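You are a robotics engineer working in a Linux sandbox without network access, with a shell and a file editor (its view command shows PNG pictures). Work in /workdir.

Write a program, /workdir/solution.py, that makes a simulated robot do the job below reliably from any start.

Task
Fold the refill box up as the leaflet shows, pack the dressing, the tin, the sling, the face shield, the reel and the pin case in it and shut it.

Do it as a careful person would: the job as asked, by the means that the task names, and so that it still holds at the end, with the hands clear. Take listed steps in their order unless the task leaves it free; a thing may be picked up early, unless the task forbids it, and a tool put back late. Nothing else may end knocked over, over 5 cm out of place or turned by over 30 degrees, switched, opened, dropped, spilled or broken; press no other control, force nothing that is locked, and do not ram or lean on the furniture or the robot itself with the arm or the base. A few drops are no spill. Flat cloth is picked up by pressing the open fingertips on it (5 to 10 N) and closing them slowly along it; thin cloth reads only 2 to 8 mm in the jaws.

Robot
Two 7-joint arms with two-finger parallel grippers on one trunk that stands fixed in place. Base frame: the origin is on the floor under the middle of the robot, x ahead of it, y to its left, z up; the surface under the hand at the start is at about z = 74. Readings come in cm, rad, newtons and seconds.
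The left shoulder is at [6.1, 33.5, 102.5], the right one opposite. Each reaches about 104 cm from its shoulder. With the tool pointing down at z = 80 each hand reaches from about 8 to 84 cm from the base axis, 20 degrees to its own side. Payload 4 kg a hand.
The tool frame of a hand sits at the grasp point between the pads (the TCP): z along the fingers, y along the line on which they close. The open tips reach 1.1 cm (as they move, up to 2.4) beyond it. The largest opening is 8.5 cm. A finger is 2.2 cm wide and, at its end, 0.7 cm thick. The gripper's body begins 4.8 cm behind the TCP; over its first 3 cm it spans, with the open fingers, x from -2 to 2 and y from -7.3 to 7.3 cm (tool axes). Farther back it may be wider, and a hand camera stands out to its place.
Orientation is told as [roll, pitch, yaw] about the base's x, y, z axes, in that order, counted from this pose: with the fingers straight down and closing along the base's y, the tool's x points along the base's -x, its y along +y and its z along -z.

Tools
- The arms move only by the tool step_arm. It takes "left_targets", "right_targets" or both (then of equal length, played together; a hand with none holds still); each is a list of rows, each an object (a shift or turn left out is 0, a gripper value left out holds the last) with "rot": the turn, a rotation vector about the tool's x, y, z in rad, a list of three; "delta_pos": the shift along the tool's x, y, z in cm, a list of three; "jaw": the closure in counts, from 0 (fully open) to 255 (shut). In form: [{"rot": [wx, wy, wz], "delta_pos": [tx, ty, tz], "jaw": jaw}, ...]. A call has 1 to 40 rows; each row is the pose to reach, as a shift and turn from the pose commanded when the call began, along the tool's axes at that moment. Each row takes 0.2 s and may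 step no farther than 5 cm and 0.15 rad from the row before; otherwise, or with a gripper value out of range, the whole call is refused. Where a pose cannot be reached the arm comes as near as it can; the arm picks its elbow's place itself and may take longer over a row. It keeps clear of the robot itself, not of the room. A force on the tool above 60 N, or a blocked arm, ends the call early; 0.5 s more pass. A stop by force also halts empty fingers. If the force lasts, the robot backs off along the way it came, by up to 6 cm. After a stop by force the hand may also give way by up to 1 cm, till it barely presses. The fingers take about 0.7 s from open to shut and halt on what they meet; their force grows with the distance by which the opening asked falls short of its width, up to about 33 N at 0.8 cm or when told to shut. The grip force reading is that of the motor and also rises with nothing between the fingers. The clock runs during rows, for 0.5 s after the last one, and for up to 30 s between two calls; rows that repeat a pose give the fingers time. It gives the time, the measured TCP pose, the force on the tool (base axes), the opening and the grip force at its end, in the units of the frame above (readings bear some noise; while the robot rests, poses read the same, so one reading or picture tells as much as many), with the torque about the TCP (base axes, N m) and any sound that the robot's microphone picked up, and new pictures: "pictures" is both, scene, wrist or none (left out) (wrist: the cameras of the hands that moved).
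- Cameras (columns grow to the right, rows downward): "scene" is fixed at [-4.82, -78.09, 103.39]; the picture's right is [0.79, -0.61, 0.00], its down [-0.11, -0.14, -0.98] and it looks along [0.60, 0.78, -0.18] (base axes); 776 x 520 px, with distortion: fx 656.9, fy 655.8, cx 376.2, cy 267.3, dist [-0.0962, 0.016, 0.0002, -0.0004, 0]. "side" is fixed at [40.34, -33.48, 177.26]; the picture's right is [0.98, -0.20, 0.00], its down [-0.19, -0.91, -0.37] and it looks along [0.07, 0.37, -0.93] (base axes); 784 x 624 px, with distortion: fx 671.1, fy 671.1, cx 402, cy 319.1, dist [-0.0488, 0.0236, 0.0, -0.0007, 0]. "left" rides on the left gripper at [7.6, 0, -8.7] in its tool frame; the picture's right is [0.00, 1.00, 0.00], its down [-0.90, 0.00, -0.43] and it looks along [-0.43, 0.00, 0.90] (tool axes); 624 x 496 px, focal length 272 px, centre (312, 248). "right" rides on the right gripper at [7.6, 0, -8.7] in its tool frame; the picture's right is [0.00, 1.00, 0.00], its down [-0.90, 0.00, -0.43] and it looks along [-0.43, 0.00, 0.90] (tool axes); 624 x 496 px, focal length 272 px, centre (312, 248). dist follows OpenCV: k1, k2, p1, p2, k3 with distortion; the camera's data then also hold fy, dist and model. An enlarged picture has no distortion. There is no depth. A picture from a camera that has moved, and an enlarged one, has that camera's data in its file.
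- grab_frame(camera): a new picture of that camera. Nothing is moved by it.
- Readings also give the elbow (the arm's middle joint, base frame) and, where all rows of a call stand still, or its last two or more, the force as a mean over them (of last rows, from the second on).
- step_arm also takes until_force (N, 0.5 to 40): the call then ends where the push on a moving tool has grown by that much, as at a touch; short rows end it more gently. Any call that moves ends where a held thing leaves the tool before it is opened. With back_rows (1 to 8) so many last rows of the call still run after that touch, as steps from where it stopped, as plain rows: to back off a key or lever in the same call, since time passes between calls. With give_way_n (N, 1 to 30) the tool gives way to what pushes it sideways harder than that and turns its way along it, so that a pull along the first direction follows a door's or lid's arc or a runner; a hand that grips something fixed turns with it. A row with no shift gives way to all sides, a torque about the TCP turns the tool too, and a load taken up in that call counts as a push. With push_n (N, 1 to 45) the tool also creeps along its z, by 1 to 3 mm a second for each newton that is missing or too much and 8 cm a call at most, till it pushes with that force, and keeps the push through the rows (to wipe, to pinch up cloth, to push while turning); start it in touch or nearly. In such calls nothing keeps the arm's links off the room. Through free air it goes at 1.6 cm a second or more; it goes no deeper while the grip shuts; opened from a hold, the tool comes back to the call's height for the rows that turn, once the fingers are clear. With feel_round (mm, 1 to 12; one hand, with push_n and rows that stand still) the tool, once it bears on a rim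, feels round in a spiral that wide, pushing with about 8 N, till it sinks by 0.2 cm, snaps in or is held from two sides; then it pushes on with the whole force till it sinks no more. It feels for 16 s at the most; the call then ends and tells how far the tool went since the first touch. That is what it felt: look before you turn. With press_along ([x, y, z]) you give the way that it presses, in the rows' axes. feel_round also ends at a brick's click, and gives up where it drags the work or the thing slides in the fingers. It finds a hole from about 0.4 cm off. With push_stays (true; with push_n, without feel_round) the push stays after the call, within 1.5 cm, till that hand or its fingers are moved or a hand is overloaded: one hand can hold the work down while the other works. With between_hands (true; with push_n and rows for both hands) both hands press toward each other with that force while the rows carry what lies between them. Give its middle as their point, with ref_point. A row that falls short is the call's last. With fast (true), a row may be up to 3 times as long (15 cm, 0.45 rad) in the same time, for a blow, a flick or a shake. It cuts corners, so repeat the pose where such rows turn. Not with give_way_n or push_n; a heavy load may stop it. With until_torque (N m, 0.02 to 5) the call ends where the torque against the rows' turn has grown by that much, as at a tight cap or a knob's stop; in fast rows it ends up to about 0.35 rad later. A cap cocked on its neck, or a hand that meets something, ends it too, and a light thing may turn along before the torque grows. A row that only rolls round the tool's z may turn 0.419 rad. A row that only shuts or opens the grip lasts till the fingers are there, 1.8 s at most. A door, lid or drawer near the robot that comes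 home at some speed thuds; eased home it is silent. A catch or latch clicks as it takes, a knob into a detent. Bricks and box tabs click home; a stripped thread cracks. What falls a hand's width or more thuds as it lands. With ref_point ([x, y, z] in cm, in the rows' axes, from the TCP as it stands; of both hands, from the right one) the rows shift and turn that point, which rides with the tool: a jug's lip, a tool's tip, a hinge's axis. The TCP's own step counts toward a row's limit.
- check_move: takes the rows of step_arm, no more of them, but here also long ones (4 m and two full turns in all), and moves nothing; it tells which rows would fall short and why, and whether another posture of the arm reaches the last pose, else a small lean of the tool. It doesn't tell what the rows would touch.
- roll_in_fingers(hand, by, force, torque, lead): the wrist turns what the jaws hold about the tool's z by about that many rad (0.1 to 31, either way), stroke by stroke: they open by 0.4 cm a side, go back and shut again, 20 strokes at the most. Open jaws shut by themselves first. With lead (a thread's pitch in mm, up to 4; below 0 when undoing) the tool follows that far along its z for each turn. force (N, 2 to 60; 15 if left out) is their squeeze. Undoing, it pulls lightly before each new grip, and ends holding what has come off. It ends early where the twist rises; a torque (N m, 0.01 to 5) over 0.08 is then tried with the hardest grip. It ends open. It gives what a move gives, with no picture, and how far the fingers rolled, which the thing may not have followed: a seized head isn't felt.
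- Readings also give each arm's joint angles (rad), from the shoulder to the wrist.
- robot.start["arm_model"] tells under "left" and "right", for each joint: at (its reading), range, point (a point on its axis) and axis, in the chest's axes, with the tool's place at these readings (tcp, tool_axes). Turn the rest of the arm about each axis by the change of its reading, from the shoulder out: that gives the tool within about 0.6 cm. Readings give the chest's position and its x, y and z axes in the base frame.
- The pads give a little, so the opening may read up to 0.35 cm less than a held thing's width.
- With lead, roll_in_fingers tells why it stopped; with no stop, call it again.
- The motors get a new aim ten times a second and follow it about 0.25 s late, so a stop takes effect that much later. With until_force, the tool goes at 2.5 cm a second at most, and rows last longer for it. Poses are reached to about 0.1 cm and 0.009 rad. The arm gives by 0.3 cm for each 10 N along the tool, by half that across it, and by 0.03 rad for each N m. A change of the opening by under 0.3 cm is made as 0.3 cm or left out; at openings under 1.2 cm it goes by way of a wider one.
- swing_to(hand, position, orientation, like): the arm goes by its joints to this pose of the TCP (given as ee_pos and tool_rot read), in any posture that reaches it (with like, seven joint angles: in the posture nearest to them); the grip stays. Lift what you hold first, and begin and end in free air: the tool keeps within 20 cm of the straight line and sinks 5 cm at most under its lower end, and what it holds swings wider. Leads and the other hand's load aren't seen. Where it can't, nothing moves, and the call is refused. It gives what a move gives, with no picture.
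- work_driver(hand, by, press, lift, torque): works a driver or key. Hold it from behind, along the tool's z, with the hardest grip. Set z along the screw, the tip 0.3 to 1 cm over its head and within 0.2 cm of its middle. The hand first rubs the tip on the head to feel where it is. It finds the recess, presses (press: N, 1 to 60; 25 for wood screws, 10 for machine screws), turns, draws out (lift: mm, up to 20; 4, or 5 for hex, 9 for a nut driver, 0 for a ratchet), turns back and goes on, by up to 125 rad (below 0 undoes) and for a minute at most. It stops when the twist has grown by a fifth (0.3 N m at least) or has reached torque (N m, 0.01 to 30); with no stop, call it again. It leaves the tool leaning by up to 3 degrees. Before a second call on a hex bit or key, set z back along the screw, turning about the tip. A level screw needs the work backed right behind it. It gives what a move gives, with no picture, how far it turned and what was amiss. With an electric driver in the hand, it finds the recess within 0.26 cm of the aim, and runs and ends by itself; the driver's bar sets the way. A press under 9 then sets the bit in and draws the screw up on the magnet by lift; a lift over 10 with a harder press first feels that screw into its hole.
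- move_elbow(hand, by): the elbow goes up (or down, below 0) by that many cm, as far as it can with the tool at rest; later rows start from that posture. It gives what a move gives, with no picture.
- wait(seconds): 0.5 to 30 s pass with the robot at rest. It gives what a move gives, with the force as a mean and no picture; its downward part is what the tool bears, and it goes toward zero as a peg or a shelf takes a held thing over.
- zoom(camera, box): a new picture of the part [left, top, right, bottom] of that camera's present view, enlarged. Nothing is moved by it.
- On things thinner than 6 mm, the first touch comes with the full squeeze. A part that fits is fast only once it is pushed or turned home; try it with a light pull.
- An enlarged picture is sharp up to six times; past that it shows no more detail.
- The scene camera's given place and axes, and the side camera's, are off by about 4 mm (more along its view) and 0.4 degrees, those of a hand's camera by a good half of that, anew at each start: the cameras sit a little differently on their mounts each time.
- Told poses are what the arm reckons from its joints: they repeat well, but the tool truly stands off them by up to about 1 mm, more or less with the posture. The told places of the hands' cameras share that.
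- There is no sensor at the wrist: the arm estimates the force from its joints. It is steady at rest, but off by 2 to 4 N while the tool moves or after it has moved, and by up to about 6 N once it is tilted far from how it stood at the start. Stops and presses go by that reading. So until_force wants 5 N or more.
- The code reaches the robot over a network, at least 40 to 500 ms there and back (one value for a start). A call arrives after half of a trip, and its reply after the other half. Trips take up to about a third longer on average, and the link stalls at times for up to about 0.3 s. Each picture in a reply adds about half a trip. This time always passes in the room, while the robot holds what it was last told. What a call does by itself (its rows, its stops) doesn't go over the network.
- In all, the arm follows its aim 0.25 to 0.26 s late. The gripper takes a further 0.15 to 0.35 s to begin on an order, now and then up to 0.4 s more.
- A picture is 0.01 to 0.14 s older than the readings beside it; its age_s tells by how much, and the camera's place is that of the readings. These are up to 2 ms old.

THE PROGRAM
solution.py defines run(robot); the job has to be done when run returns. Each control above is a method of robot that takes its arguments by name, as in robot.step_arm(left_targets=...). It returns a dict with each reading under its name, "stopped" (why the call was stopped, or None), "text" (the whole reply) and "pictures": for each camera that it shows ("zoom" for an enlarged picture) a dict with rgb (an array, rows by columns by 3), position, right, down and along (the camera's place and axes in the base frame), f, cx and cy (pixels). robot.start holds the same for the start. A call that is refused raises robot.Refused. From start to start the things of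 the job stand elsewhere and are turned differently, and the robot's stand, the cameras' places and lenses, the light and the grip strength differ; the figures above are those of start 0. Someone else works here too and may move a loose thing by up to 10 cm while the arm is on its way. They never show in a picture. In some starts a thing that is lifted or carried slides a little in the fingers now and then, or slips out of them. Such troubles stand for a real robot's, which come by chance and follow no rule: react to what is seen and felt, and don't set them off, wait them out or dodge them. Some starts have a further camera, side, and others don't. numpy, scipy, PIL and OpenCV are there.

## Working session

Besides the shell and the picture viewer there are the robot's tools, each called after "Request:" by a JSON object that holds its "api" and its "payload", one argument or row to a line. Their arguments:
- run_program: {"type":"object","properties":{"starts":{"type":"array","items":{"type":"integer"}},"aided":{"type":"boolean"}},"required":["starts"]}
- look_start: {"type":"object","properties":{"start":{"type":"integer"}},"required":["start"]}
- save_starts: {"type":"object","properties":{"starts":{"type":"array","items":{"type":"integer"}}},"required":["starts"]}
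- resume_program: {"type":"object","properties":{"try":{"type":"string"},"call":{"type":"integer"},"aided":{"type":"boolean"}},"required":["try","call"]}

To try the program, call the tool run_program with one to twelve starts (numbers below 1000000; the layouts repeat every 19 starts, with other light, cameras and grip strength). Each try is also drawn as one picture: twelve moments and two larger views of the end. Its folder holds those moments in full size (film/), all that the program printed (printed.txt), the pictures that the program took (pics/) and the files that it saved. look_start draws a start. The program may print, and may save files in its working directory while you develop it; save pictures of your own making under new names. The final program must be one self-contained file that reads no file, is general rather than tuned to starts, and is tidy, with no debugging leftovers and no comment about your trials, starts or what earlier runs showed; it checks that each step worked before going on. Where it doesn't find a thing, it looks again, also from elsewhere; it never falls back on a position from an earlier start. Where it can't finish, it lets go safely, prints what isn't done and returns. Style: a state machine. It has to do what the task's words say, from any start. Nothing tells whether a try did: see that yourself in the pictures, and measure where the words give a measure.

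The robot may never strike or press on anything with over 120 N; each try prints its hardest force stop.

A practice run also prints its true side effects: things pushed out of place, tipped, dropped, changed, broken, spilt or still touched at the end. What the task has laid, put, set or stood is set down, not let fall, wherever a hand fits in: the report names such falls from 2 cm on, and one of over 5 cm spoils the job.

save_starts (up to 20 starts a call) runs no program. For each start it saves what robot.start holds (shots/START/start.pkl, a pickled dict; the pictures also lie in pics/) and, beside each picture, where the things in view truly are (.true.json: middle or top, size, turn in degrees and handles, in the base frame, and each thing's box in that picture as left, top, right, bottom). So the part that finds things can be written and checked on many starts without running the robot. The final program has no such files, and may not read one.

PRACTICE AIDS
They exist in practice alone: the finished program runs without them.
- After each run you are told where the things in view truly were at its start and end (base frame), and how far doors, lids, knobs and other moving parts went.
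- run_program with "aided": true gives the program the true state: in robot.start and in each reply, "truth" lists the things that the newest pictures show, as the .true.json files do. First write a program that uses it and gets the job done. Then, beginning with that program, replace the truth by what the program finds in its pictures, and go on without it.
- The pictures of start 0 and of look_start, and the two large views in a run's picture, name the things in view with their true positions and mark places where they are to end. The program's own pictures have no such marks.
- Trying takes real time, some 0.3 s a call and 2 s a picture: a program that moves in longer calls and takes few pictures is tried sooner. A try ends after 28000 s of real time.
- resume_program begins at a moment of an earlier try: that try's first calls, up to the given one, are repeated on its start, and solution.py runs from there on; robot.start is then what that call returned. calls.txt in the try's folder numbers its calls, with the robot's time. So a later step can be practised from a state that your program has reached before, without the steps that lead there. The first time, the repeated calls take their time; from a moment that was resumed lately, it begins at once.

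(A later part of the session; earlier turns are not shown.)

```bash
cd /workdir; dev/g.sh 072 | cut -c1-170 | head -150
```

```text
== runs/072_start1
[100] STATE raise_front_wall t=212 IW=87 WT=8 box=46.9,16.8,-2 
[149] STATE roll_inner_wall t=314 FW=90 IW=83 LS=78 RS=92 WT=7 box=46.9,17.1,-1 
[155] STATE press_tabs t=328 FW=91 IW=122 LS=88 RS=92 WT=57 box=46.9,17.1,-1 
[170] STATE bring_box t=356 FW=89 IW=91 LS=89 RS=89 WT=88 box=46.4,17.4,3 
[342] STATE tip_lid t=712 BW=36 L=2 LF=51 RS=89 WT=87 box=47.6,12.3,0 
[351] STATE tuck_flap t=741 BW=90 FW=89 IW=92 L=62 LF=51 WT=87 box=47.7,12.3,0 
[365] STATE check_lid t=769 BW=88 FW=89 IW=92 L=94 LF=86 WT=87 box=47.6,12.0,0 
[370] STATE end t=782 BW=88 FW=89 IW=92 LF=86 WT=87 box=47.6,12.0,0 
== runs/072_start10
[86] STATE raise_front_wall t=171 IW=86 WT=10 box=48.6,16.5,-1 
[136] STATE roll_inner_wall t=270 FW=90 IW=84 LS=78 RS=92 WT=6 box=48.6,17.1,0 
[142] STATE press_tabs t=284 FW=91 IW=123 LS=88 RS=92 WT=57 box=48.6,17.1,0 
[157] STATE bring_box t=310 FW=89 IW=91 LS=89 RS=89 WT=88 box=48.2,17.3,3 
[324] THINGS face=0.3 0. 89.9
[326] STATE tip_lid t=656 FW=89 IW=92 LS=90 LF=51 WT=87 box=49.2,11.9,-1 
[335] STATE tuck_flap t=685 BW=90 FW=89 IW=92 L=63 LF=51 WT=87 box=49.2,11.9,-1 
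[349] STATE check_lid t=712 BW=88 FW=89 IW=92 L=93 LF=87 WT=87 box=49.1,11.7,-1 
[354] STATE end t=725 BW=88 FW=89 IW=92 LF=87 WT=87 box=49.1,11.7,-1 
== runs/072_start12
[91] STATE raise_front_wall t=171 IW=85 WT=8 box=50.0,17.0,2 
[140] STATE roll_inner_wall t=250 FW=90 IW=83 LS=78 RS=92 WT=7 box=50.1,17.5,2 
[148] STATE press_tabs t=265 FW=91 IW=122 LS=88 RS=92 WT=57 box=50.0,17.2,3 
[163] STATE bring_box t=289 FW=89 IW=91 LS=89 RS=89 WT=88 box=49.7,17.4,6 
[236] TROUBLE pick: the right hand does not get down 
[236] STATE recover t=433 BW=36 L=1 LF=51 box=49.6,12.5,1 
[345] STATE tip_lid t=607 FW=89 IW=91 LS=89 L=1 LF=51 WT=88 box=49.7,12.4,1 
[353] STATE tuck_flap t=630 BW=90 FW=89 IW=91 L=63 LF=51 WT=88 box=49.7,12.4,1 
[367] STATE check_lid t=654 BW=88 FW=89 IW=92 L=94 LF=86 WT=88 box=49.7,12.4,1 
[372] STATE end t=666 BW=88 FW=89 IW=92 LF=86 WT=88 box=49.7,12.4,1 
== runs/072_start5
[88] STATE raise_front_wall t=160 IW=85 WT=11 box=47.2,25.5,-1 
[138] STATE roll_inner_wall t=244 FW=90 IW=80 LS=78 RS=92 WT=10 box=47.1,25.9,-1 
[146] STATE press_tabs t=260 FW=91 IW=122 LS=88 RS=92 WT=57 box=46.9,25.5,1 
[160] STATE bring_box t=283 FW=89 IW=91 LS=89 RS=89 WT=88 box=46.6,26.0,2 
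[334] STATE tip_lid t=587 BW=36 L=1 LF=51 RS=89 WT=88 box=48.2,17.4,-1 
[343] STATE tuck_flap t=612 BW=90 FW=89 IW=92 L=63 LF=51 WT=88 box=48.2,17.4,0 
[357] STATE check_lid t=636 BW=88 FW=89 IW=92 L=93 LF=86 WT=87 box=48.2,17.3,-1 
[361] STATE end t=645 BW=88 FW=89 IW=92 LF=86 WT=87 box=48.2,17.3,-1 
== runs/072_start6
[100] LOOK [57.28 30.85 0.25] err [-0.02 0.35 0.25] 0.99 810 inner wall=90(10) 
[114] STATE raise_front_wall t=194 IW=10 WT=85 box=55.1,28.1,0 
[164] LOOK [55.57 28.73 2.31] err [0.17 -0.17 0.31] 0.99 730 front wall=47(32) 
[172] STATE roll_inner_wall t=296 FW=84 IW=11 LS=87 RS=92 WT=81 box=55.5,29.0,2 
[186] STATE press_tabs t=321 FW=89 IW=95 LS=88 RS=92 WT=76 box=55.2,28.5,4 
[201] STATE bring_box t=345 FW=89 IW=85 LS=90 RS=90 WT=94 box=55.1,29.2,6 
[229] TROUBLE crease_wings: the fingertip slips off the edge of the panel 
[229] STATE recover t=394 LS=90 box=57.0,21.0,3 
[256] TROUBLE crease_wings: the fingertip slips off the edge of the panel 
[256] STATE recover t=446 RS=90 box=57.2,21.4,4 
[268] TROUBLE crease_wings: no free way for the right hand 
[268] STATE recover t=471 WT=94 box=57.3,21.6,4 
[275] TROUBLE crease_wings: no free way for the right hand 
[275] STATE recover t=482 WT=94 box=57.3,21.6,4 
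[282] TROUBLE crease_wings: no free way for the right hand 
[282] STATE recover t=494 WT=94 box=57.3,21.6,4 
[289] TROUBLE crease_wings: no free way for the right hand 
[289] STATE recover t=504 WT=94 box=57.3,21.6,4 
[296] TROUBLE crease_wings: no free way for the right hand 
[296] STATE recover t=516 WT=94 box=57.3,21.6,4 
[303] TROUBLE crease_wings: no free way for the right hand 
[303] TROUBLE Not done: folding the box up, packing the dressing, packing the tin, packing the sling, packing the face shield, packing the reel, packing the pin case, shu
[303] STATE end t=526 WT=94 box=57.3,21.6,4 
== runs/072_start8
[99] STATE raise_front_wall t=188 IW=86 WT=9 box=56.0,16.5,0 
[153] STATE roll_inner_wall t=281 FW=88 IW=84 LS=78 RS=92 WT=6 box=56.2,17.1,1 
[160] STATE press_tabs t=295 FW=91 IW=125 LS=87 RS=92 WT=53 box=56.2,17.1,1 
[175] STATE bring_box t=321 FW=89 IW=91 LS=89 RS=89 WT=88 box=55.8,17.6,5 
[350] STATE tip_lid t=643 BW=36 L=2 LF=51 RS=89 WT=87 box=56.9,12.4,2 
[359] STATE tuck_flap t=670 BW=90 FW=89 IW=92 L=63 LF=51 WT=87 box=56.9,12.4,2 
[373] STATE check_lid t=696 BW=88 FW=90 IW=93 L=94 LF=85 WT=87 box=56.9,12.1,2 
[378] STATE end t=708 BW=88 FW=90 IW=93 LF=85 WT=87 box=56.9,12.1,2 
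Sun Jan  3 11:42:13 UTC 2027
```

Request:
{"api": "run_program", "payload": {
  "starts": [13,14,15,16,17],
  "aided": true
}}

```text
start 13: the program ran to its end; ended at 746 s after 391 calls; force stops 0; side effects: none; picture: runs/073_start13/film.png
truly, at the start (base frame, cm): refill box middle [48.2, 28.1, 74.1], turned -35.0 degrees; dressing middle [36.0, -19.4, 75.3], turned 128.0 degrees; refill box inside top [48.3, 28.2, 74.3], turned -35.0 degrees; tin middle [41.6, -27.0, 75.3], turned 121.0 degrees; sling middle [43.0, -14.3, 75.4], turned 131.0 degrees; face shield middle [49.9, -9.3, 75.3], turned 123.0 degrees; reel middle [48.5, -21.9, 75.2], turned 124.0 degrees; pin case middle [55.5, -16.8, 75.2], turned 127.0 degrees; refill box inner wall middle [39.3, 15.2, 74.1], turned to -0.0 degrees (shut 90.0, open 0.0); refill box wall top middle [40.9, 17.5, 74.1], turned to -0.0 degrees (shut 90.0, open 0.0); refill box front wall middle [42.5, 19.8, 74.1], turned to -0.0 degrees (shut 90.0, open 0.0); refill box right front ear middle [53.2, 12.2, 74.1], turned to -0.0 degrees (shut 90.0, open 0.0); refill tray middle [45.7, -18.1, 74.6], turned 126.0 degrees; refill box right side middle [59.0, 20.6, 74.1], turned to 0.0 degrees (shut 90.0, open 0.0); refill box left front ear middle [31.6, 27.1, 74.1], turned to -0.0 degrees (shut 90.0, open 0.0); refill box left side middle [37.4, 35.5, 74.1], turned to 0.0 degrees (shut 90.0, open 0.0)
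truly, at the end (base frame, cm): refill box middle [47.7, 12.6, 74.1], turned 0.0 degrees; dressing middle [41.8, 10.2, 75.2], turned -179.0 degrees; refill box inside top [47.7, 12.8, 74.3], turned 0.0 degrees; tin middle [48.8, 9.9, 75.2], turned -179.0 degrees; sling middle [53.5, 16.1, 75.3], turned -180.0 degrees; face shield middle [47.4, 15.9, 75.2], turned -180.0 degrees; reel middle [55.0, 10.0, 75.1], turned 124.0 degrees; pin case middle [41.3, 16.3, 75.1], turned -180.0 degrees; refill tray middle [45.7, -18.1, 74.6], turned 126.0 degrees; refill box wall top middle [47.7, 5.2, 79.1], turned to 87.2 degrees (shut 90.0, open 0.0); refill box back wall middle [47.7, 20.4, 76.6], turned to 87.5 degrees (shut 90.0, open 0.0); refill box front wall middle [47.7, 4.9, 76.6], turned to 89.4 degrees (shut 90.0, open 0.0); refill box left front ear middle [40.0, 5.2, 76.6], turned to 89.6 degrees (shut 90.0, open 0.0); refill box left back ear middle [39.8, 19.9, 76.6], turned to 89.5 degrees (shut 90.0, open 0.0); refill box inner wall middle [47.7, 5.6, 76.7], turned to 92.0 degrees (shut 90.0, open 0.0); refill box lid flap middle [47.7, 6.1, 76.9], turned to 86.7 degrees (shut 90.0, open 0.0)
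truly, parts that move: refill box inner wall turns from 90 (shut) to 0 (open) degrees: -0 at the start, -0 to 154.5 on the way, 92 at the end; refill box wall top turns from 90 (shut) to 0 (open) degrees: -0 at the start, -0.1 to 89.8 on the way, 87.2 at the end; refill box front wall turns from 90 (shut) to 0 (open) degrees: -0 at the start, -0 to 90.6 on the way, 89.4 at the end; refill box right front ear turns from 90 (shut) to 0 (open) degrees: -0 at the start, -0 to 172 on the way, 89.6 at the end; refill box right side turns from 90 (shut) to 0 (open) degrees: 0 at the start, 0 to 92 on the way, 89.3 at the end; refill box left front ear turns from 90 (shut) to 0 (open) degrees: -0 at the start, -0 to 172 on the way, 89.6 at the end; refill box left side turns from 90 (shut) to 0 (open) degrees: 0 at the start, 0 to 92 on the way, 89.1 at the end; refill box right back ear turns from 90 (shut) to 0 (open) degrees: 0 at the start, 0 to 172 on the way, 89.5 at the end
pick: the tin is not between the fingers

start 14: the program ran to its end; ended at 650 s after 371 calls; force stops 0; side effects: none; picture: runs/073_start14/film.png
truly, at the start (base frame, cm): refill box middle [38.9, 20.6, 74.1], turned -64.0 degrees; dressing middle [33.2, -24.5, 75.3], turned -173.0 degrees; refill box inside top [39.0, 20.6, 74.3], turned -64.0 degrees; tin middle [42.6, -23.7, 75.3], turned -180.0 degrees; sling middle [32.4, -15.9, 75.4], turned -170.0 degrees; face shield middle [31.7, -7.4, 75.3], turned -178.0 degrees; reel middle [41.8, -15.1, 75.2], turned -177.0 degrees; pin case middle [41.0, -6.5, 75.2], turned -174.0 degrees; refill box right back ear middle [53.7, 13.3, 74.1], turned to 0.0 degrees (shut 90.0, open 0.0); refill box right side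 middle [44.7, 8.8, 74.1], turned to 0.0 degrees (shut 90.0, open 0.0); refill box right lid wing middle [62.2, 18.6, 74.1], turned to 0.0 degrees (shut 90.0, open 0.0); refill box back wall middle [47.9, 25.0, 74.1], turned to -0.0 degrees (shut 90.0, open 0.0); refill box lid middle [56.5, 29.3, 74.1], turned to 0.0 degrees (shut 90.0, open 0.0); refill box right front ear middle [35.5, 4.3, 74.1], turned to -0.0 degrees (shut 90.0, open 0.0); refill box front wall middle [29.8, 16.1, 74.1], turned to -0.0 degrees (shut 90.0, open 0.0); refill box lid flap middle [64.7, 33.4, 74.1], turned to 0.0 degrees (shut 90.0, open 0.0)
truly, at the end (base frame, cm): refill box middle [47.7, 12.3, 74.1], turned -1.0 degrees; dressing middle [41.7, 10.1, 75.2], turned 179.0 degrees; refill box inside top [47.7, 12.5, 74.3], turned -1.0 degrees; tin middle [48.9, 9.7, 75.2], turned 179.0 degrees; sling middle [53.8, 15.7, 75.3], turned 179.0 degrees; face shield middle [47.4, 15.4, 75.2], turned 179.0 degrees; reel middle [54.9, 9.7, 75.1], turned -170.0 degrees; pin case middle [41.4, 16.1, 75.1], turned 179.0 degrees; refill tray middle [37.1, -15.5, 74.6], turned -175.0 degrees; refill box wall top middle [47.6, 5.0, 79.1], turned to 86.8 degrees (shut 90.0, open 0.0); refill box front wall middle [47.6, 4.6, 76.6], turned to 89.4 degrees (shut 90.0, open 0.0); refill box back wall middle [47.8, 20.1, 76.6], turned to 87.5 degrees (shut 90.0, open 0.0); refill box left back ear middle [39.9, 19.8, 76.6], turned to 89.5 degrees (shut 90.0, open 0.0); refill box left front ear middle [39.8, 5.1, 76.6], turned to 89.6 degrees (shut 90.0, open 0.0); refill box inner wall middle [47.6, 5.3, 76.7], turned to 92.4 degrees (shut 90.0, open 0.0); refill box lid flap middle [47.6, 5.8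, 76.8], turned to 86.3 degrees (shut 90.0, open 0.0)
truly, parts that move: refill box right back ear turns from 90 (shut) to 0 (open) degrees: 0 at the start, 0 to 172 on the way, 89.5 at the end; refill box right side turns from 90 (shut) to 0 (open) degrees: 0 at the start, 0 to 92 on the way, 89.3 at the end; refill box right lid wing turns from 90 (shut) to 0 (open) degrees: 0 at the start, 0 to 172 on the way, 93.6 at the end; refill box back wall turns from 90 (shut) to 0 (open) degrees: -0 at the start, -0.1 to 90.5 on the way, 87.5 at the end; refill box lid turns from 90 (shut) to 0 (open) degrees: 0 at the start, 0 to 93.3 on the way, 93.3 at the end; refill box right front ear turns from 90 (shut) to 0 (open) degrees: -0 at the start, -0 to 172 on the way, 89.6 at the end; refill box front wall turns from 90 (shut) to 0 (open) degrees: -0 at the start, -0 to 90.6 on the way, 89.4 at the end; refill box lid flap turns from 90 (shut) to 0 (open) degrees: 0 at the start, 0 to 100.9 on the way, 86.3 at the end

start 15: the program ran to its end; ended at 789 s after 390 calls; force stops 0; side effects: none; picture: runs/073_start15/film.png
truly, at the start (base frame, cm): refill box middle [41.7, 33.5, 74.1], turned -110.0 degrees; dressing middle [37.2, -8.2, 75.3], turned 115.0 degrees; refill box inside top [41.8, 33.4, 74.3], turned -110.0 degrees; tin middle [40.8, -16.9, 75.3], turned 108.0 degrees; sling middle [45.1, -4.9, 75.4], turned 118.0 degrees; face shield middle [53.0, -1.6, 75.3], turned 110.0 degrees; reel middle [48.7, -13.6, 75.2], turned 111.0 degrees; pin case middle [56.7, -10.3, 75.2], turned 114.0 degrees; refill box back wall middle [51.2, 30.0, 74.1], turned to -0.0 degrees (shut 90.0, open 0.0); refill box right back ear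 middle [46.6, 17.7, 74.1], turned to 0.0 degrees (shut 90.0, open 0.0); refill box right lid wing middle [56.3, 15.2, 74.1], turned to 0.0 degrees (shut 90.0, open 0.0); refill box lid middle [60.2, 26.7, 74.1], turned to 0.0 degrees (shut 90.0, open 0.0); refill box right side middle [37.1, 21.2, 74.1], turned to 0.0 degrees (shut 90.0, open 0.0); refill box left back ear middle [55.6, 42.3, 74.1], turned to 0.0 degrees (shut 90.0, open 0.0); refill tray middle [46.9, -9.3, 74.6], turned 113.0 degrees; refill box lid flap middle [68.8, 23.5, 74.1], turned to 0.0 degrees (shut 90.0, open 0.0)
truly, at the end (base frame, cm): refill box middle [50.0, 15.5, 74.1], turned 1.0 degrees; dressing middle [43.9, 13.0, 75.2], turned -179.0 degrees; refill box inside top [50.0, 15.7, 74.3], turned 1.0 degrees; tin middle [51.2, 12.7, 75.2], turned -179.0 degrees; sling middle [56.0, 19.0, 75.3], turned -179.0 degrees; face shield middle [49.6, 18.7, 75.2], turned -179.0 degrees; reel middle [57.3, 13.1, 75.1], turned 110.0 degrees; pin case middle [43.6, 19.0, 75.1], turned -179.0 degrees; refill tray middle [46.9, -9.5, 74.6], turned 112.0 degrees; refill box wall top middle [50.1, 8.2, 79.1], turned to 86.9 degrees (shut 90.0, open 0.0); refill box left front ear middle [42.3, 8.1, 76.6], turned to 89.6 degrees (shut 90.0, open 0.0); refill box left back ear middle [42.0, 22.8, 76.6], turned to 89.5 degrees (shut 90.0, open 0.0); refill box front wall middle [50.1, 7.8, 76.6], turned to 89.4 degrees (shut 90.0, open 0.0); refill box back wall middle [49.9, 23.3, 76.6], turned to 87.5 degrees (shut 90.0, open 0.0); refill box inner wall middle [50.1, 8.6, 76.7], turned to 92.3 degrees (shut 90.0, open 0.0); refill box lid flap middle [50.1, 9.0, 76.8], turned to 86.3 degrees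 (shut 90.0, open 0.0)
truly, parts that move: refill box back wall turns from 90 (shut) to 0 (open) degrees: -0 at the start, -0.1 to 90.5 on the way, 87.5 at the end; refill box right back ear turns from 90 (shut) to 0 (open) degrees: 0 at the start, 0 to 172 on the way, 89.5 at the end; refill box right lid wing turns from 90 (shut) to 0 (open) degrees: 0 at the start, 0 to 172 on the way, 94.2 at the end; refill box lid turns from 90 (shut) to 0 (open) degrees: 0 at the start, -0.1 to 93.3 on the way, 93.3 at the end; refill box right side turns from 90 (shut) to 0 (open) degrees: 0 at the start, 0 to 92 on the way, 89.3 at the end; refill box left back ear turns from 90 (shut) to 0 (open) degrees: 0 at the start, 0 to 172 on the way, 89.5 at the end; refill box lid flap turns from 90 (shut) to 0 (open) degrees: 0 at the start, 0 to 100.5 on the way, 86.3 at the end; refill box front wall turns from 90 (shut) to 0 (open) degrees: -0 at the start, -0 to 90.6 on the way, 89.4 at the end

start 16: the program ran to its end; ended at 890 s after 400 calls; force stops 0; side effects: none; picture: runs/073_start16/film.png
truly, at the start (base frame, cm): refill box middle [38.5, 29.7, 74.1], turned -69.0 degrees; dressing middle [42.6, 0.5, 75.3], turned 97.0 degrees; refill box inside top [38.6, 29.7, 74.3], turned -69.0 degrees; tin middle [43.5, -8.9, 75.3], turned 90.0 degrees; sling middle [51.2, 1.3, 75.4], turned 100.0 degrees; face shield middle [59.7, 2.0, 75.3], turned 92.0 degrees; reel middle [52.0, -8.1, 75.2], turned 93.0 degrees; pin case middle [60.6, -7.3, 75.2], turned 96.0 degrees; refill box back wall middle [47.9, 33.3, 74.1], turned to -0.0 degrees (shut 90.0, open 0.0); refill box lid middle [56.9, 36.7, 74.1], turned to 0.0 degrees (shut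 90.0, open 0.0); refill box left lid wing middle [52.9, 48.1, 74.1], turned to 0.0 degrees (shut 90.0, open 0.0); refill box left back ear middle [43.2, 45.5, 74.1], turned to 0.0 degrees (shut 90.0, open 0.0); refill box right lid wing middle [61.5, 25.5, 74.1], turned to 0.0 degrees (shut 90.0, open 0.0); refill box right back ear middle [52.6, 21.0, 74.1], turned to 0.0 degrees (shut 90.0, open 0.0); refill box lid flap middle [65.5, 40.0, 74.1], turned to 0.0 degrees (shut 90.0, open 0.0); refill tray middle [51.6, -3.4, 74.6], turned 95.0 degrees
truly, at the end (base frame, cm): refill box middle [48.0, 20.0, 74.1], turned 0.0 degrees; dressing middle [42.1, 17.5, 75.2], turned -180.0 degrees; refill box inside top [48.0, 20.1, 74.3], turned 0.0 degrees; tin middle [49.4, 17.2, 75.2], turned -179.0 degrees; sling middle [54.0, 23.4, 75.3], turned -180.0 degrees; face shield middle [47.7, 23.2, 75.2], turned -180.0 degrees; reel middle [55.1, 17.4, 75.1], turned 93.0 degrees; pin case middle [41.6, 23.7, 75.1], turned -180.0 degrees; refill tray middle [51.6, -3.4, 74.6], turned 95.0 degrees; refill box wall top middle [48.0, 12.6, 79.1], turned to 85.6 degrees (shut 90.0, open 0.0); refill box back wall middle [48.0, 27.7, 76.6], turned to 87.5 degrees (shut 90.0, open 0.0); refill box front wall middle [48.0, 12.3, 76.6], turned to 89.4 degrees (shut 90.0, open 0.0); refill box left front ear middle [40.3, 12.6, 76.6], turned to 89.6 degrees (shut 90.0, open 0.0); refill box left back ear middle [40.1, 27.3, 76.6], turned to 89.6 degrees (shut 90.0, open 0.0); refill box inner wall middle [48.0, 13.0, 76.7], turned to 93.7 degrees (shut 90.0, open 0.0); refill box lid flap middle [48.0, 13.4, 76.7], turned to 85.9 degrees (shut 90.0, open 0.0)
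truly, parts that move: refill box back wall turns from 90 (shut) to 0 (open) degrees: -0 at the start, -0.1 to 90.5 on the way, 87.5 at the end; refill box lid turns from 90 (shut) to 0 (open) degrees: 0 at the start, -0.1 to 93.7 on the way, 93.7 at the end; refill box left lid wing turns from 90 (shut) to 0 (open) degrees: 0 at the start, 0 to 172 on the way, 94.2 at the end; refill box left back ear turns from 90 (shut) to 0 (open) degrees: 0 at the start, 0 to 172 on the way, 89.6 at the end; refill box right lid wing turns from 90 (shut) to 0 (open) degrees: 0 at the start, 0 to 172 on the way, 94.3 at the end; refill box right back ear turns from 90 (shut) to 0 (open) degrees: 0 at the start, 0 to 172 on the way, 89.6 at the end; refill box lid flap turns from 90 (shut) to 0 (open) degrees: 0 at the start, 0 to 99.3 on the way, 85.9 at the end; refill box left side turns from 90 (shut) to 0 (open) degrees: 0 at the start, 0 to 92 on the way, 89 at the end

start 17: the program ran to its end; ended at 651 s after 374 calls; force stops 0; side effects: none; picture: runs/073_start17/film.png
truly, at the start (base frame, cm): refill box middle [57.1, 13.4, 74.1], turned -54.0 degrees; dressing middle [47.6, -35.2, 75.3], turned 172.0 degrees; refill box inside top [57.3, 13.5, 74.3], turned -54.0 degrees; tin middle [56.9, -36.8, 75.3], turned 165.0 degrees; sling middle [49.1, -26.7, 75.4], turned 175.0 degrees; face shield middle [50.6, -18.2, 75.3], turned 167.0 degrees; reel middle [58.4, -28.3, 75.2], turned 168.0 degrees; pin case middle [59.9, -19.9, 75.2], turned 171.0 degrees; refill box wall top middle [46.6, 5.9, 74.1], turned to -0.0 degrees (shut 90.0, open 0.0); refill box inner wall middle [44.4, 4.3, 74.1], turned to -0.0 degrees (shut 90.0, open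 0.0); refill box front wall middle [48.9, 7.5, 74.1], turned to -0.0 degrees (shut 90.0, open 0.0); refill tray middle [53.7, -27.5, 74.6], turned 170.0 degrees; refill box left front ear middle [41.2, 18.1, 74.1], turned to -0.0 degrees (shut 90.0, open 0.0); refill box right front ear middle [56.4, -3.3, 74.1], turned to -0.0 degrees (shut 90.0, open 0.0); refill box left side middle [49.5, 24.0, 74.1], turned to 0.0 degrees (shut 90.0, open 0.0); refill box right side middle [64.7, 2.7, 74.1], turned to 0.0 degrees (shut 90.0, open 0.0)
truly, at the end (base frame, cm): refill box middle [50.0, 12.2, 74.1], turned 0.0 degrees; dressing middle [44.1, 9.8, 75.2], turned 180.0 degrees; refill box inside top [50.0, 12.3, 74.3], turned 0.0 degrees; tin middle [51.5, 9.3, 75.2], turned -180.0 degrees; sling middle [56.0, 15.6, 75.3], turned 180.0 degrees; face shield middle [49.7, 15.2, 75.2], turned 180.0 degrees; reel middle [57.4, 9.5, 75.1], turned 168.0 degrees; pin case middle [43.7, 16.0, 75.1], turned -180.0 degrees; refill box wall top middle [49.9, 4.8, 79.1], turned to 86.9 degrees (shut 90.0, open 0.0); refill box left front ear middle [42.2, 4.8, 76.6], turned to 89.6 degrees (shut 90.0, open 0.0); refill box left back ear middle [42.1, 19.5, 76.6], turned to 89.6 degrees (shut 90.0, open 0.0); refill box front wall middle [49.9, 4.5, 76.6], turned to 89.4 degrees (shut 90.0, open 0.0); refill box back wall middle [50.0, 19.9, 76.6], turned to 87.5 degrees (shut 90.0, open 0.0); refill tray middle [53.7, -27.5, 74.6], turned 170.0 degrees; refill box inner wall middle [50.0, 5.2, 76.7], turned to 92.3 degrees (shut 90.0, open 0.0); refill box lid flap middle [50.0, 5.6, 76.8], turned to 86.4 degrees (shut 90.0, open 0.0)
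truly, parts that move: refill box wall top turns from 90 (shut) to 0 (open) degrees: -0 at the start, -0 to 89.4 on the way, 86.9 at the end; refill box inner wall turns from 90 (shut) to 0 (open) degrees: -0 at the start, -0 to 154.5 on the way, 92.3 at the end; refill box front wall turns from 90 (shut) to 0 (open) degrees: -0 at the start, -0 to 90.7 on the way, 89.4 at the end; refill box left front ear turns from 90 (shut) to 0 (open) degrees: -0 at the start, -0 to 172 on the way, 89.6 at the end; refill box right front ear turns from 90 (shut) to 0 (open) degrees: -0 at the start, -0 to 172 on the way, 89.6 at the end; refill box left side turns from 90 (shut) to 0 (open) degrees: 0 at the start, 0 to 92 on the way, 89 at the end; refill box right side turns from 90 (shut) to 0 (open) degrees: 0 at the start, 0 to 92 on the way, 89.3 at the end; refill box back wall turns from 90 (shut) to 0 (open) degrees: -0 at the start, -0.1 to 90.5 on the way, 87.5 at the end
```

```bash
cd /workdir; sed -n '/STATE crease_inner_wall/,/STATE draw_nearer/p' runs/072_start6/log.txt | cut -c1-210; echo; sed -n '/STATE crease_inner_wall/,/STATE draw_nearer/p' runs/073_start16/log.txt | cut -c1-210; dev/g.sh 073 | grep -v STATE | cut -c1-170
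```

```text
[86] STATE crease_inner_wall t=140 LBE=88 LFE=88 RBE=88 RFE=88 box=57.2,30.3,0
[87]   travel/travel t=143 |r e=[-0.01 -0.02 -0.01] F=[0.  0.2 0.4] w=8.47 g=0 z=11.96 RBE=88 RFE=88 box=57.2,30.3,0
[88] LOOK [57.2  30.32 -0.44] err [ 0.    0.02 -0.44] 0.97 997
[89]   crease_inner_wall/lift t=146 |r e=[ 0.02  0.03 -0.03] F=[ 0.6 -0.1  0.8] w=8.47 g=0 z=1.14 LFE=88 RBE=88 box=57.2,30.3,0
[90]   feel/shift t=147 |r e=[0. 0. 0.] F=[ 0.7  0.  -0.1] w=8.47 g=0 z=0.05 LFE=88 RBE=88 box=57.2,30.3,0
[91]   crease_inner_wall/lift t=148 |r e=[ 0.12 -0.91 -0.02] F=[ -1.7 -13.4   4.7] w=8.55 g=2 z=0.02 LFE=88 RBE=88 RFE=88 box=57.2,30.4,0
[92]   crease_inner_wall/lift t=150 |r e=[ 0.16 -0.51  0.49] F=[ 1.2 -8.   7.3] w=8.55 g=2 z=5.04 IW=24 LFE=88 RBE=88 RFE=88 WT=48 box=57.3,30.5,0
[93]   step/crease_inner_wall t=152 |r e=[-0.03 -0.08 -0.09] F=[-0.5  0.2 -1.2] w=8.47 g=0 z=6.98 IW=7 LFE=88 RBE=88 WT=20 box=57.3,30.5,0
[94]   travel/travel t=156 |r e=[ 0.07 -0.05 -0.1 ] F=[ 0.7 -1.6 -0.9] w=4.00 g=0 z=3.12 IW=7 RBE=88 RFE=88 WT=20 box=57.3,30.5,0
[96]   step/crease_inner_wall t=166 |r e=[0.05 0.09 0.37] F=[0.5 1.5 5.7] w=4.00 g=0 z=0.70 IW=19 LFE=88 RBE=88 RFE=88 WT=155 box=57.3,30.5,0
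[97]   step/crease_inner_wall t=168 |r e=[-0.03 -0.04 -0.05] F=[ 2.2 -1.9 -0.6] w=4.00 g=0 z=3.23 FW=1 IW=12 LFE=88 RBE=88 RFE=88 WT=112 box=57.3,30.5,0
[98]   step/crease_inner_wall t=170 |r e=[-0.1  -0.   -0.17] F=[ 0.9 -1.   0.4] w=4.00 g=0 z=9.11 IW=10 RBE=88 RFE=88 WT=85 box=57.3,30.5,0
[99]   travel/travel t=173 |r e=[-0.08 -0.04 -0.13] F=[ 1.1  0.2 -0.7] w=8.51 g=0 z=11.85 IW=10 LFE=88 RBE=88 WT=85 box=57.3,30.5,0
[100] LOOK [57.28 30.85  0.25] err [-0.02  0.35  0.25] 0.99 810 inner wall=90(10)
[100] STATE draw_nearer t=173 IW=10 LFE=88 RBE=88 WT=85 box=57.3,30.5,0

[87] STATE crease_inner_wall t=191 LBE=89 LFE=89 RBE=89 RFE=90 box=46.9,27.0,-2
[88]   travel/travel t=194 |r e=[ 0.07 -0.06 -0.01] F=[0.7 1.8 0.4] w=8.52 g=0 z=11.97 RBE=89 RFE=90 box=46.9,27.0,-2
[89] LOOK [46.98 27.03 -1.56] err [0.08 0.03 0.44] 1.00 1016
[90]   crease_inner_wall/lift t=197 |r e=[ 0.05 -0.02 -0.04] F=[ 0.7  0.4 -0.7] w=8.52 g=0 z=1.16 RBE=89 RFE=90 box=47.0,27.0,-2
[91]   feel/shift t=199 |r e=[0. 0. 0.] F=[0.1 1.1 0.2] w=8.52 g=0 z=0.01 LFE=89 RBE=89 box=47.0,27.0,-2
[92]   crease_inner_wall/lift t=200 |r e=[ 0.15 -0.86  0.02] F=[ -1.8 -12.    5.7] w=8.56 g=0 z=0.00 LFE=89 RBE=89 RFE=90 box=47.0,27.1,-2
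[93]   crease_inner_wall/lift t=203 |r e=[ 0.2  -0.25  0.31] F=[ 0.  -4.1  5.9] w=8.56 g=0 z=4.80 IW=53 LFE=89 RBE=89 RFE=90 WT=27 box=47.0,27.2,-2
[94]   step/crease_inner_wall t=205 |r e=[-0.   -0.02 -0.01] F=[0.1 1.  0.5] w=8.52 g=0 z=7.01 IW=24 RBE=89 RFE=90 WT=10 box=47.0,27.2,-2
[95]   travel/travel t=209 |r e=[-0.02  0.03 -0.01] F=[0.2 3.4 0.4] w=4.04 g=0 z=3.21 IW=24 RBE=89 WT=10 box=47.0,27.2,-1
[97]   step/crease_inner_wall t=219 |r e=[0.04 0.15 0.42] F=[0.  1.3 5.8] w=3.92 g=1 z=0.75 IW=154 LFE=89 RBE=89 RFE=90 WT=20 box=47.0,27.2,-1
[98]   step/crease_inner_wall t=221 |r e=[ 0.06  0.03 -0.04] F=[0.2 0.9 0.2] w=3.92 g=0 z=3.23 IW=118 LFE=89 RBE=89 RFE=90 WT=14 box=47.0,27.2,-1
[99]   step/crease_inner_wall t=223 |r e=[ 0.06  0.09 -0.08] F=[0.2 0.9 0.6] w=3.92 g=0 z=9.19 IW=86 RBE=89 RFE=90 WT=11 box=47.0,27.2,-1
[100]   travel/travel t=227 |r e=[ 0.1   0.03 -0.1 ] F=[-0.1  1.2 -0.6] w=8.48 g=0 z=11.88 IW=86 LFE=89 RBE=89 WT=11 box=47.0,27.2,-1
[101] LOOK [47.1  26.9  -1.62] err [ 0.1  -0.3  -0.62] 0.98 885 inner wall=91(86)
[101] STATE draw_nearer t=227 IW=86 LFE=89 RBE=89 WT=11 box=47.0,27.2,-1
== runs/073_start13
[265] TROUBLE pick: the tin is not between the fingers 
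== runs/073_start14
== runs/073_start15
== runs/073_start16
== runs/073_start17
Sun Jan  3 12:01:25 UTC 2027
```

```bash
cd /workdir; sed -n '/STATE bring_box/,/STATE recover/p' runs/072_start6/log.txt | cut -c1-200 | head -70; ls runs/072_start6/*.pkl | xargs -n1 basename | tr '\n' ' '; cat dev/src/a_geom.py
```

```text
[201] STATE bring_box t=345 FW=89 IW=85 LFE=90 LS=90 RBE=88 RFE=90 RS=90 WT=94 box=55.1,29.2,6
[202]   travel/travel t=349 |l e=[ 0.01 -0.02  0.08] F=[-0.9 -1.4 -0.3] w=8.51 g=0 z=12.64 FW=89 IW=85 LFE=90 LS=90 WT=94 box=55.1,29.2,6
[203]   travel/travel t=352 |r e=[-0.01 -0.05  0.02] F=[ 0.3 -0.2 -0.6] w=8.47 g=0 z=12.37 FW=89 IW=85 LBE=88 LS=90 RBE=88 WT=94 box=55.1,29.2,6
[205] LOOK [55.08 29.2   5.88] err [-0.02  0.   -0.12] 0.99 1847
[206]   move_box/slide t=354 |l e=[0.05 0.05 0.05] F=[-0.3 -1.7  0.5] w=0.04 g=1 z=1.55 FW=89 IW=85 WT=94 box=55.1,29.2,6
[207]   move_box/slide t=356 |r e=[ 0.01 -0.02 -0.02] F=[ 1.1 -0.4 -1.7] w=0.00 g=24 z=1.48 FW=89 IW=85 LBE=88 LS=90 WT=94 box=55.1,29.2,6
[208]   feel/shift t=357 |l e=[0. 0. 0.] F=[-2.8 -2.5  2.2] w=0.00 g=29 z=0.29 FW=89 IW=85 LBE=88 LS=90 WT=94 box=55.1,29.2,6
[209]   feel/shift t=359 |r e=[0. 0. 0.] F=[ 1.2 -1.  -0.6] w=0.00 g=25 z=0.34 FW=89 IW=85 LBE=88 LS=90 WT=94 box=55.2,29.3,6
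[213] LOOK [57.   20.77  2.25] err [ 0.   -0.03  0.25] 1.00 1875
[213] STATE crease_wings t=364 FW=89 IW=85 LBE=88 LFE=90 LS=90 WT=94 box=57.0,20.8,2
[214]   travel/travel t=367 |l e=[-0.04  0.04  0.02] F=[ 0.3 -2.6  0.9] w=8.51 g=0 z=21.90 FW=89 IW=85 LBE=88 LFE=90 LS=90 RFE=90 RS=90 WT=94 box=57.0,20.8,2
[215]   travel/travel t=370 |r e=[ 0.    0.06 -0.09] F=[-0.1  0.3  1.1] w=8.51 g=0 z=10.91 LBE=88 LS=90 RBE=88 box=57.0,20.8,2
[216] LOOK [57.02 20.85  2.25] err [0.02 0.05 0.25] 0.99 681
[217]   crease_wings/hold t=372 |r e=[-0.03 -0.04 -0.01] F=[ 1.7  1.  -0.1] w=5.03 g=0 z=1.49 LBE=88 LS=90 RBE=88 box=57.0,20.8,2
[218]   feel/shift t=373 |r e=[0. 0. 0.] F=[0.4 0.  0.4] w=5.03 g=0 z=0.29 LBE=88 LS=90 RBE=88 box=57.0,20.8,2
[219]   hold/bear t=375 |r e=[0. 0. 0.] F=[-4.  -5.  29.4] w=5.25 g=8 z=0.21 LBE=88 LS=90 RBE=88 box=57.0,20.9,2
[220]   travel/travel t=384 |l e=[-0.06 -0.01  0.02] F=[-1.6 -2.8  1.1] w=8.51 g=0 z=12.02 LBE=88 RBE=88 RS=90 box=57.0,20.9,2
[221] LOOK [57.08 20.87  2.19] err [ 0.08 -0.03  0.19] 1.00 892
[222]   raise_panel/lift t=386 |l e=[-0.07 -0.02 -0.  ] F=[-1.1 -4.4  1.4] w=8.51 g=0 z=1.20 LBE=88 RBE=88 RS=90 box=57.0,20.9,2
[223]   feel/shift t=387 |l e=[0. 0. 0.] F=[-0.9 -4.2  4.1] w=8.55 g=0 z=0.00 LBE=88 RBE=88 RS=90 box=57.0,20.9,2
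[224]   raise_panel/lift t=388 |l e=[0.86 0.16 0.32] F=[13.8 -0.1  1.4] w=8.55 g=0 z=0.26 LBE=88 RBE=88 RLW=4 RS=90 box=57.0,20.9,2
[225]   raise_panel/lift t=390 |l e=[-0.    0.05 -0.03] F=[-2.  -3.4  0.6] w=8.51 g=0 z=0.04 LBE=88 LS=90 RBE=88 box=57.0,20.9,2
[226]   raise_panel/lift t=391 |l e=[0.98 0.14 0.4 ] F=[16.8 -0.9  1.6] w=8.55 g=0 z=0.25 LBE=88 LS=90 RBE=88 RLW=3 box=57.0,21.0,3
[227]   raise_panel/lift t=392 |l e=[-0.02  0.02  0.  ] F=[ 0.  -2.2  1.1] w=8.51 g=0 z=0.07 LBE=88 LS=90 RBE=88 box=57.0,21.0,3
[228]   raise_panel/lift t=393 |l e=[1.07 0.09 0.45] F=[17.1 -1.4  0.1] w=8.55 g=0 z=0.24 LBE=88 RBE=88 RLW=3 RS=90 box=57.0,21.0,3
[229]   raise_panel/lift t=394 |l e=[-0.03  0.05 -0.05] F=[ 0.1 -2.   2.3] w=8.51 g=0 z=0.02 LBE=88 LS=90 RBE=88 box=57.0,21.0,3
TROUBLE crease_wings: the fingertip slips off the edge of the panel
[229] STATE recover t=394 LBE=88 LS=90 RBE=88 box=57.0,21.0,3
noway268.pkl noway275.pkl noway282.pkl noway289.pkl noway296.pkl noway303.pkl s000.pkl s006.pkl s030.pkl s086.pkl s100.pkl s114.pkl s128.pkl s139.pkl s172.pkl s186.pkl s201.pkl s213.pkl s229.pkl s240.pkl s256.pkl s267.pkl s268.pkl s274.pkl s275.pkl s281.pkl s282.pkl s288.pkl s289.pkl s295.pkl s296.pkl s302.pkl s303.pkl v003.pkl v006.pkl v009.pkl v010.pkl v017.pkl v018.pkl v021.pkl v022.pkl v029.pkl v030.pkl v033.pkl v038.pkl v046.pkl v048.pkl v057.pkl v059.pkl v067.pkl v073.pkl v078.pkl v086.pkl v088.pkl v100.pkl v105.pkl v106.pkl v113.pkl v114.pkl v117.pkl v122.pkl v128.pkl v130.pkl v139.pkl v144.pkl v149.pkl v164.pkl v201.pkl v204.pkl v205.pkl v212.pkl v213.pkl v216.pkl v221.pkl v236.pkl v238.pkl v240.pkl v243.pkl v248.pkl v263.pkl v265.pkl v267.pkl v270.pkl v272.pkl v274.pkl v277.pkl v279.pkl v281.pkl v284.pkl v286.pkl v288.pkl v291.pkl v293.pkl v295.pkl v298.pkl v300.pkl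 v302.pkl import collections
import contextlib
import functools
import itertools
import re
import time

import cv2
import numpy as np
from scipy import ndimage, optimize
from scipy.spatial.transform import Rotation


# ---------------------------------------------------------------- geometry

def vec(*values):
    return np.array(values, float)


EX, EY, UP = np.eye(3)
TOOL_DOWN = np.diag([-1.0, 1.0, -1.0])
HALF_TURN = np.diag([-1.0, -1.0, 1.0])
TABLE = 74.0


def unit(v):
    return np.asarray(v, float) / np.linalg.norm(v)


def sin(degrees):
    return np.sin(np.radians(degrees))


def cos(degrees):
    return np.cos(np.radians(degrees))


def heading(degrees):
    return vec(cos(degrees), sin(degrees), 0)


def turn(rotvec):
    return Rotation.from_rotvec(rotvec).as_matrix()


def rotvec(R):
    return Rotation.from_matrix(R).as_rotvec()


def yawed(degrees):
    return turn(UP * np.radians(degrees))


def wrap(angle, period=360):
    return (angle + period / 2) % period - period / 2


def tool_axes(along, across):
    z = unit(along)
    y = unit(across - z * (across @ z))
    return np.column_stack([np.cross(y, z), y, z])


def leaning(toward, degrees):
    """Direction of the fingers when the wrist leans that way from the vertical."""
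    return -UP * cos(degrees) - unit(toward) * sin(degrees)


class Frame:
    """A level frame on the table."""

    def __init__(self, x, y, yaw):
        self.x, self.y, self.yaw = x, y, yaw
        self.origin, self.axes = vec(x, y, TABLE), yawed(yaw)

    def to_base(self, points):
        return self.origin + np.asarray(points, float) @ self.axes.T

    def to_local(self, points):
        return (np.asarray(points, float) - self.origin) @ self.axes

    def distance(self, other):
        """How far a point of a thing the size of the box may lie apart in the two frames."""
        return np.linalg.norm(self.origin - other.origin) + 0.3 * abs(wrap(self.yaw - other.yaw))

    def place(self, poses):
        return [Pose(self.to_base(q.p), self.axes @ q.R, q.width) for q in poses]


# ---------------------------------------------------------------- gripper and arm models

OPEN = 8.5
USUAL_POSTURE = vec(0, 0.5, -0.7, 1.5, 0.35, 1.3)
JOINT_GIVE = vec(1.1, 1.2, 1.1, 1.0, 2.8, 2.8, 2.8) * 1e-5     # rad per N cm


def tip_reach(width):
    """How far the fingertips stand beyond the TCP at this opening."""
    return 5.7 * np.sqrt(1 - (width / 11.4 - 0.108) ** 2) - 3.28


class Pose:
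    """Place and axes of the TCP, with the opening of the jaws."""

    def __init__(self, p, R, width):
        self.p, self.R, self.width = p, R, width

    def shifted(self, by):
        return Pose(self.p + by, self.R, self.width)

    def opened(self, width):
        return Pose(self.p, self.R, width)

    def flipped(self):
        return Pose(self.p, self.R @ HALF_TURN, self.width)

    def tips(self):
        return self.p + self.R[:, 2] * tip_reach(self.width)


def tips_at(point, along, across, width):
    """The pose with the middle between the fingertips at this point."""
    R = tool_axes(along, across)
    return Pose(point - R[:, 2] * tip_reach(width), R, width)


def finger_at(point, along, side, width):
    """The pose with the inner edge of one fingertip, the one toward side, at this point."""
    return tips_at(point - tool_axes(along, side)[:, 1] * width / 2, along, side, width)


def edge_at(point, toward, lean, width):
    """The pose, leaning that way, with the lower edges of both fingertips at this point."""
    toward = unit(toward)
    return tips_at(point - 1.1 * (toward * cos(lean) - UP * sin(lean)), leaning(toward, lean), np.cross(UP, toward), width)


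def camera_up(pose):
    return pose if pose.R[2, 0] > 0 else pose.flipped()


def between(a, b, step, angle):
    """Evenly spaced poses after a, up to b."""
    spin = rotvec(a.R.T @ b.R)
    count = int(max(np.linalg.norm(b.p - a.p) / step, np.linalg.norm(spin) / angle) * 0.9999) + 1
    return [Pose(a.p + (b.p - a.p) * t, a.R @ turn(spin * t), b.width) for t in np.arange(1, count + 1) / count]


def blend(a, b, count):
    """That many poses from a to b, along which the opening changes evenly too."""
    b = b if b.R[:, 1] @ a.R[:, 1] > 0 else b.flipped()
    spin = rotvec(a.R.T @ b.R)
    return [Pose(a.p + (b.p - a.p) * t, a.R @ turn(spin * t), a.width + (b.width - a.width) * t)
            for t in np.arange(1, count + 1) / count]


class Kinematics:
    """One arm, as robot.start describes it."""

    def __init__(self, start, side):
        model = start['arm_model'][side]
        origin, chest = np.array(start['chest position']), np.array(start['chest axes']).T
        self.at = np.array(model['at'])
        self.low, self.high = np.array(model['range']).T
        self.points = np.array(model['point']) @ chest.T + origin
        self.axes = np.array([unit(chest @ a) for a in model['axis']])
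        self.skews = [np.cross(np.eye(3), a) for a in self.axes]
        self.shoulder = self.points[1]
        self.tcp = chest @ model['tcp'] + origin
        self.R = Rotation.from_matrix(chest @ np.array(model['tool_axes']).T).as_matrix()

    def forward(self, q):
        R, t, points, axes = np.eye(3), np.zeros(3), [], []
        for axis, skew, point, angle in zip(self.axes, self.skews, self.points, q - self.at):
            points.append(R @ point + t)
            axes.append(R @ axis)
            step = np.eye(3) + np.sin(angle) * skew + (1 - np.cos(angle)) * skew @ skew
            t, R = t + R @ (point - step @ point), R @ step
        return R @ self.tcp + t, R @ self.R, np.array(points), np.array(axes)

    def solve(self, pose, q):
        """Joint angles near q that reach the pose, or None."""
        for _ in range(40):
            p, R, points, axes = self.forward(q)
            error = np.r_[(pose.p - p) / 30, rotvec(pose.R @ R.T)]
            if np.abs(error).max() < 2e-3:
                return q
            J = np.vstack([np.cross(axes, p - points).T / 30, axes.T])
            change = J.T @ np.linalg.solve(J @ J.T + 2e-3 * np.eye(6), error)
            q = np.clip(q + change * min(1, 0.4 / np.abs(change).max()), self.low + 0.06, self.high - 0.06)
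        return None

    def give(self, q, force, point):
        """Shift and turn of the tool under a force that acts on it at a point."""
        p, _, points, axes = self.forward(q)
        bend = JOINT_GIVE * (np.cross(axes, point - points) @ force)
        return bend @ np.cross(axes, p - points), bend @ axes

    def balls(self, pose, q):
        """Centres and radii of balls that cover the hand and the forearm."""
        half = pose.width / 2
        hand = [(0, 0, -z, 4.3) for z in (8.5, 12.5, 16.5, 21, 26)]
        hand += [(0, 0, -31, 5.5), (7.6, 0, -9.5, 2.6), (-4, 0, -9.5, 2.3)]
        for s in (-1, 1):
            hand += [(0, s * (half + 0.6), 0.4, 1.3), (0, s * (half + 1), -1.8, 1.6),
                     (0, s * (3.9 + half / 3), -4.6, 2.1), (5.2, s * 2.2, -16, 3.2)]
        hand = np.array(hand)
        joints = self.forward(q)[2]
        forearm = np.linspace(joints[5], joints[3], 5)[1:]
        return np.vstack([pose.p + hand[:, :3] @ pose.R.T, forearm]), np.r_[hand[:, 3], [5.0] * 4]


def gap(a, b):
    """Least distance between two sets of balls."""
    return (np.linalg.norm(a[0][:, None] - b[0], axis=2) - a[1][:, None] - b[1]).min()
```

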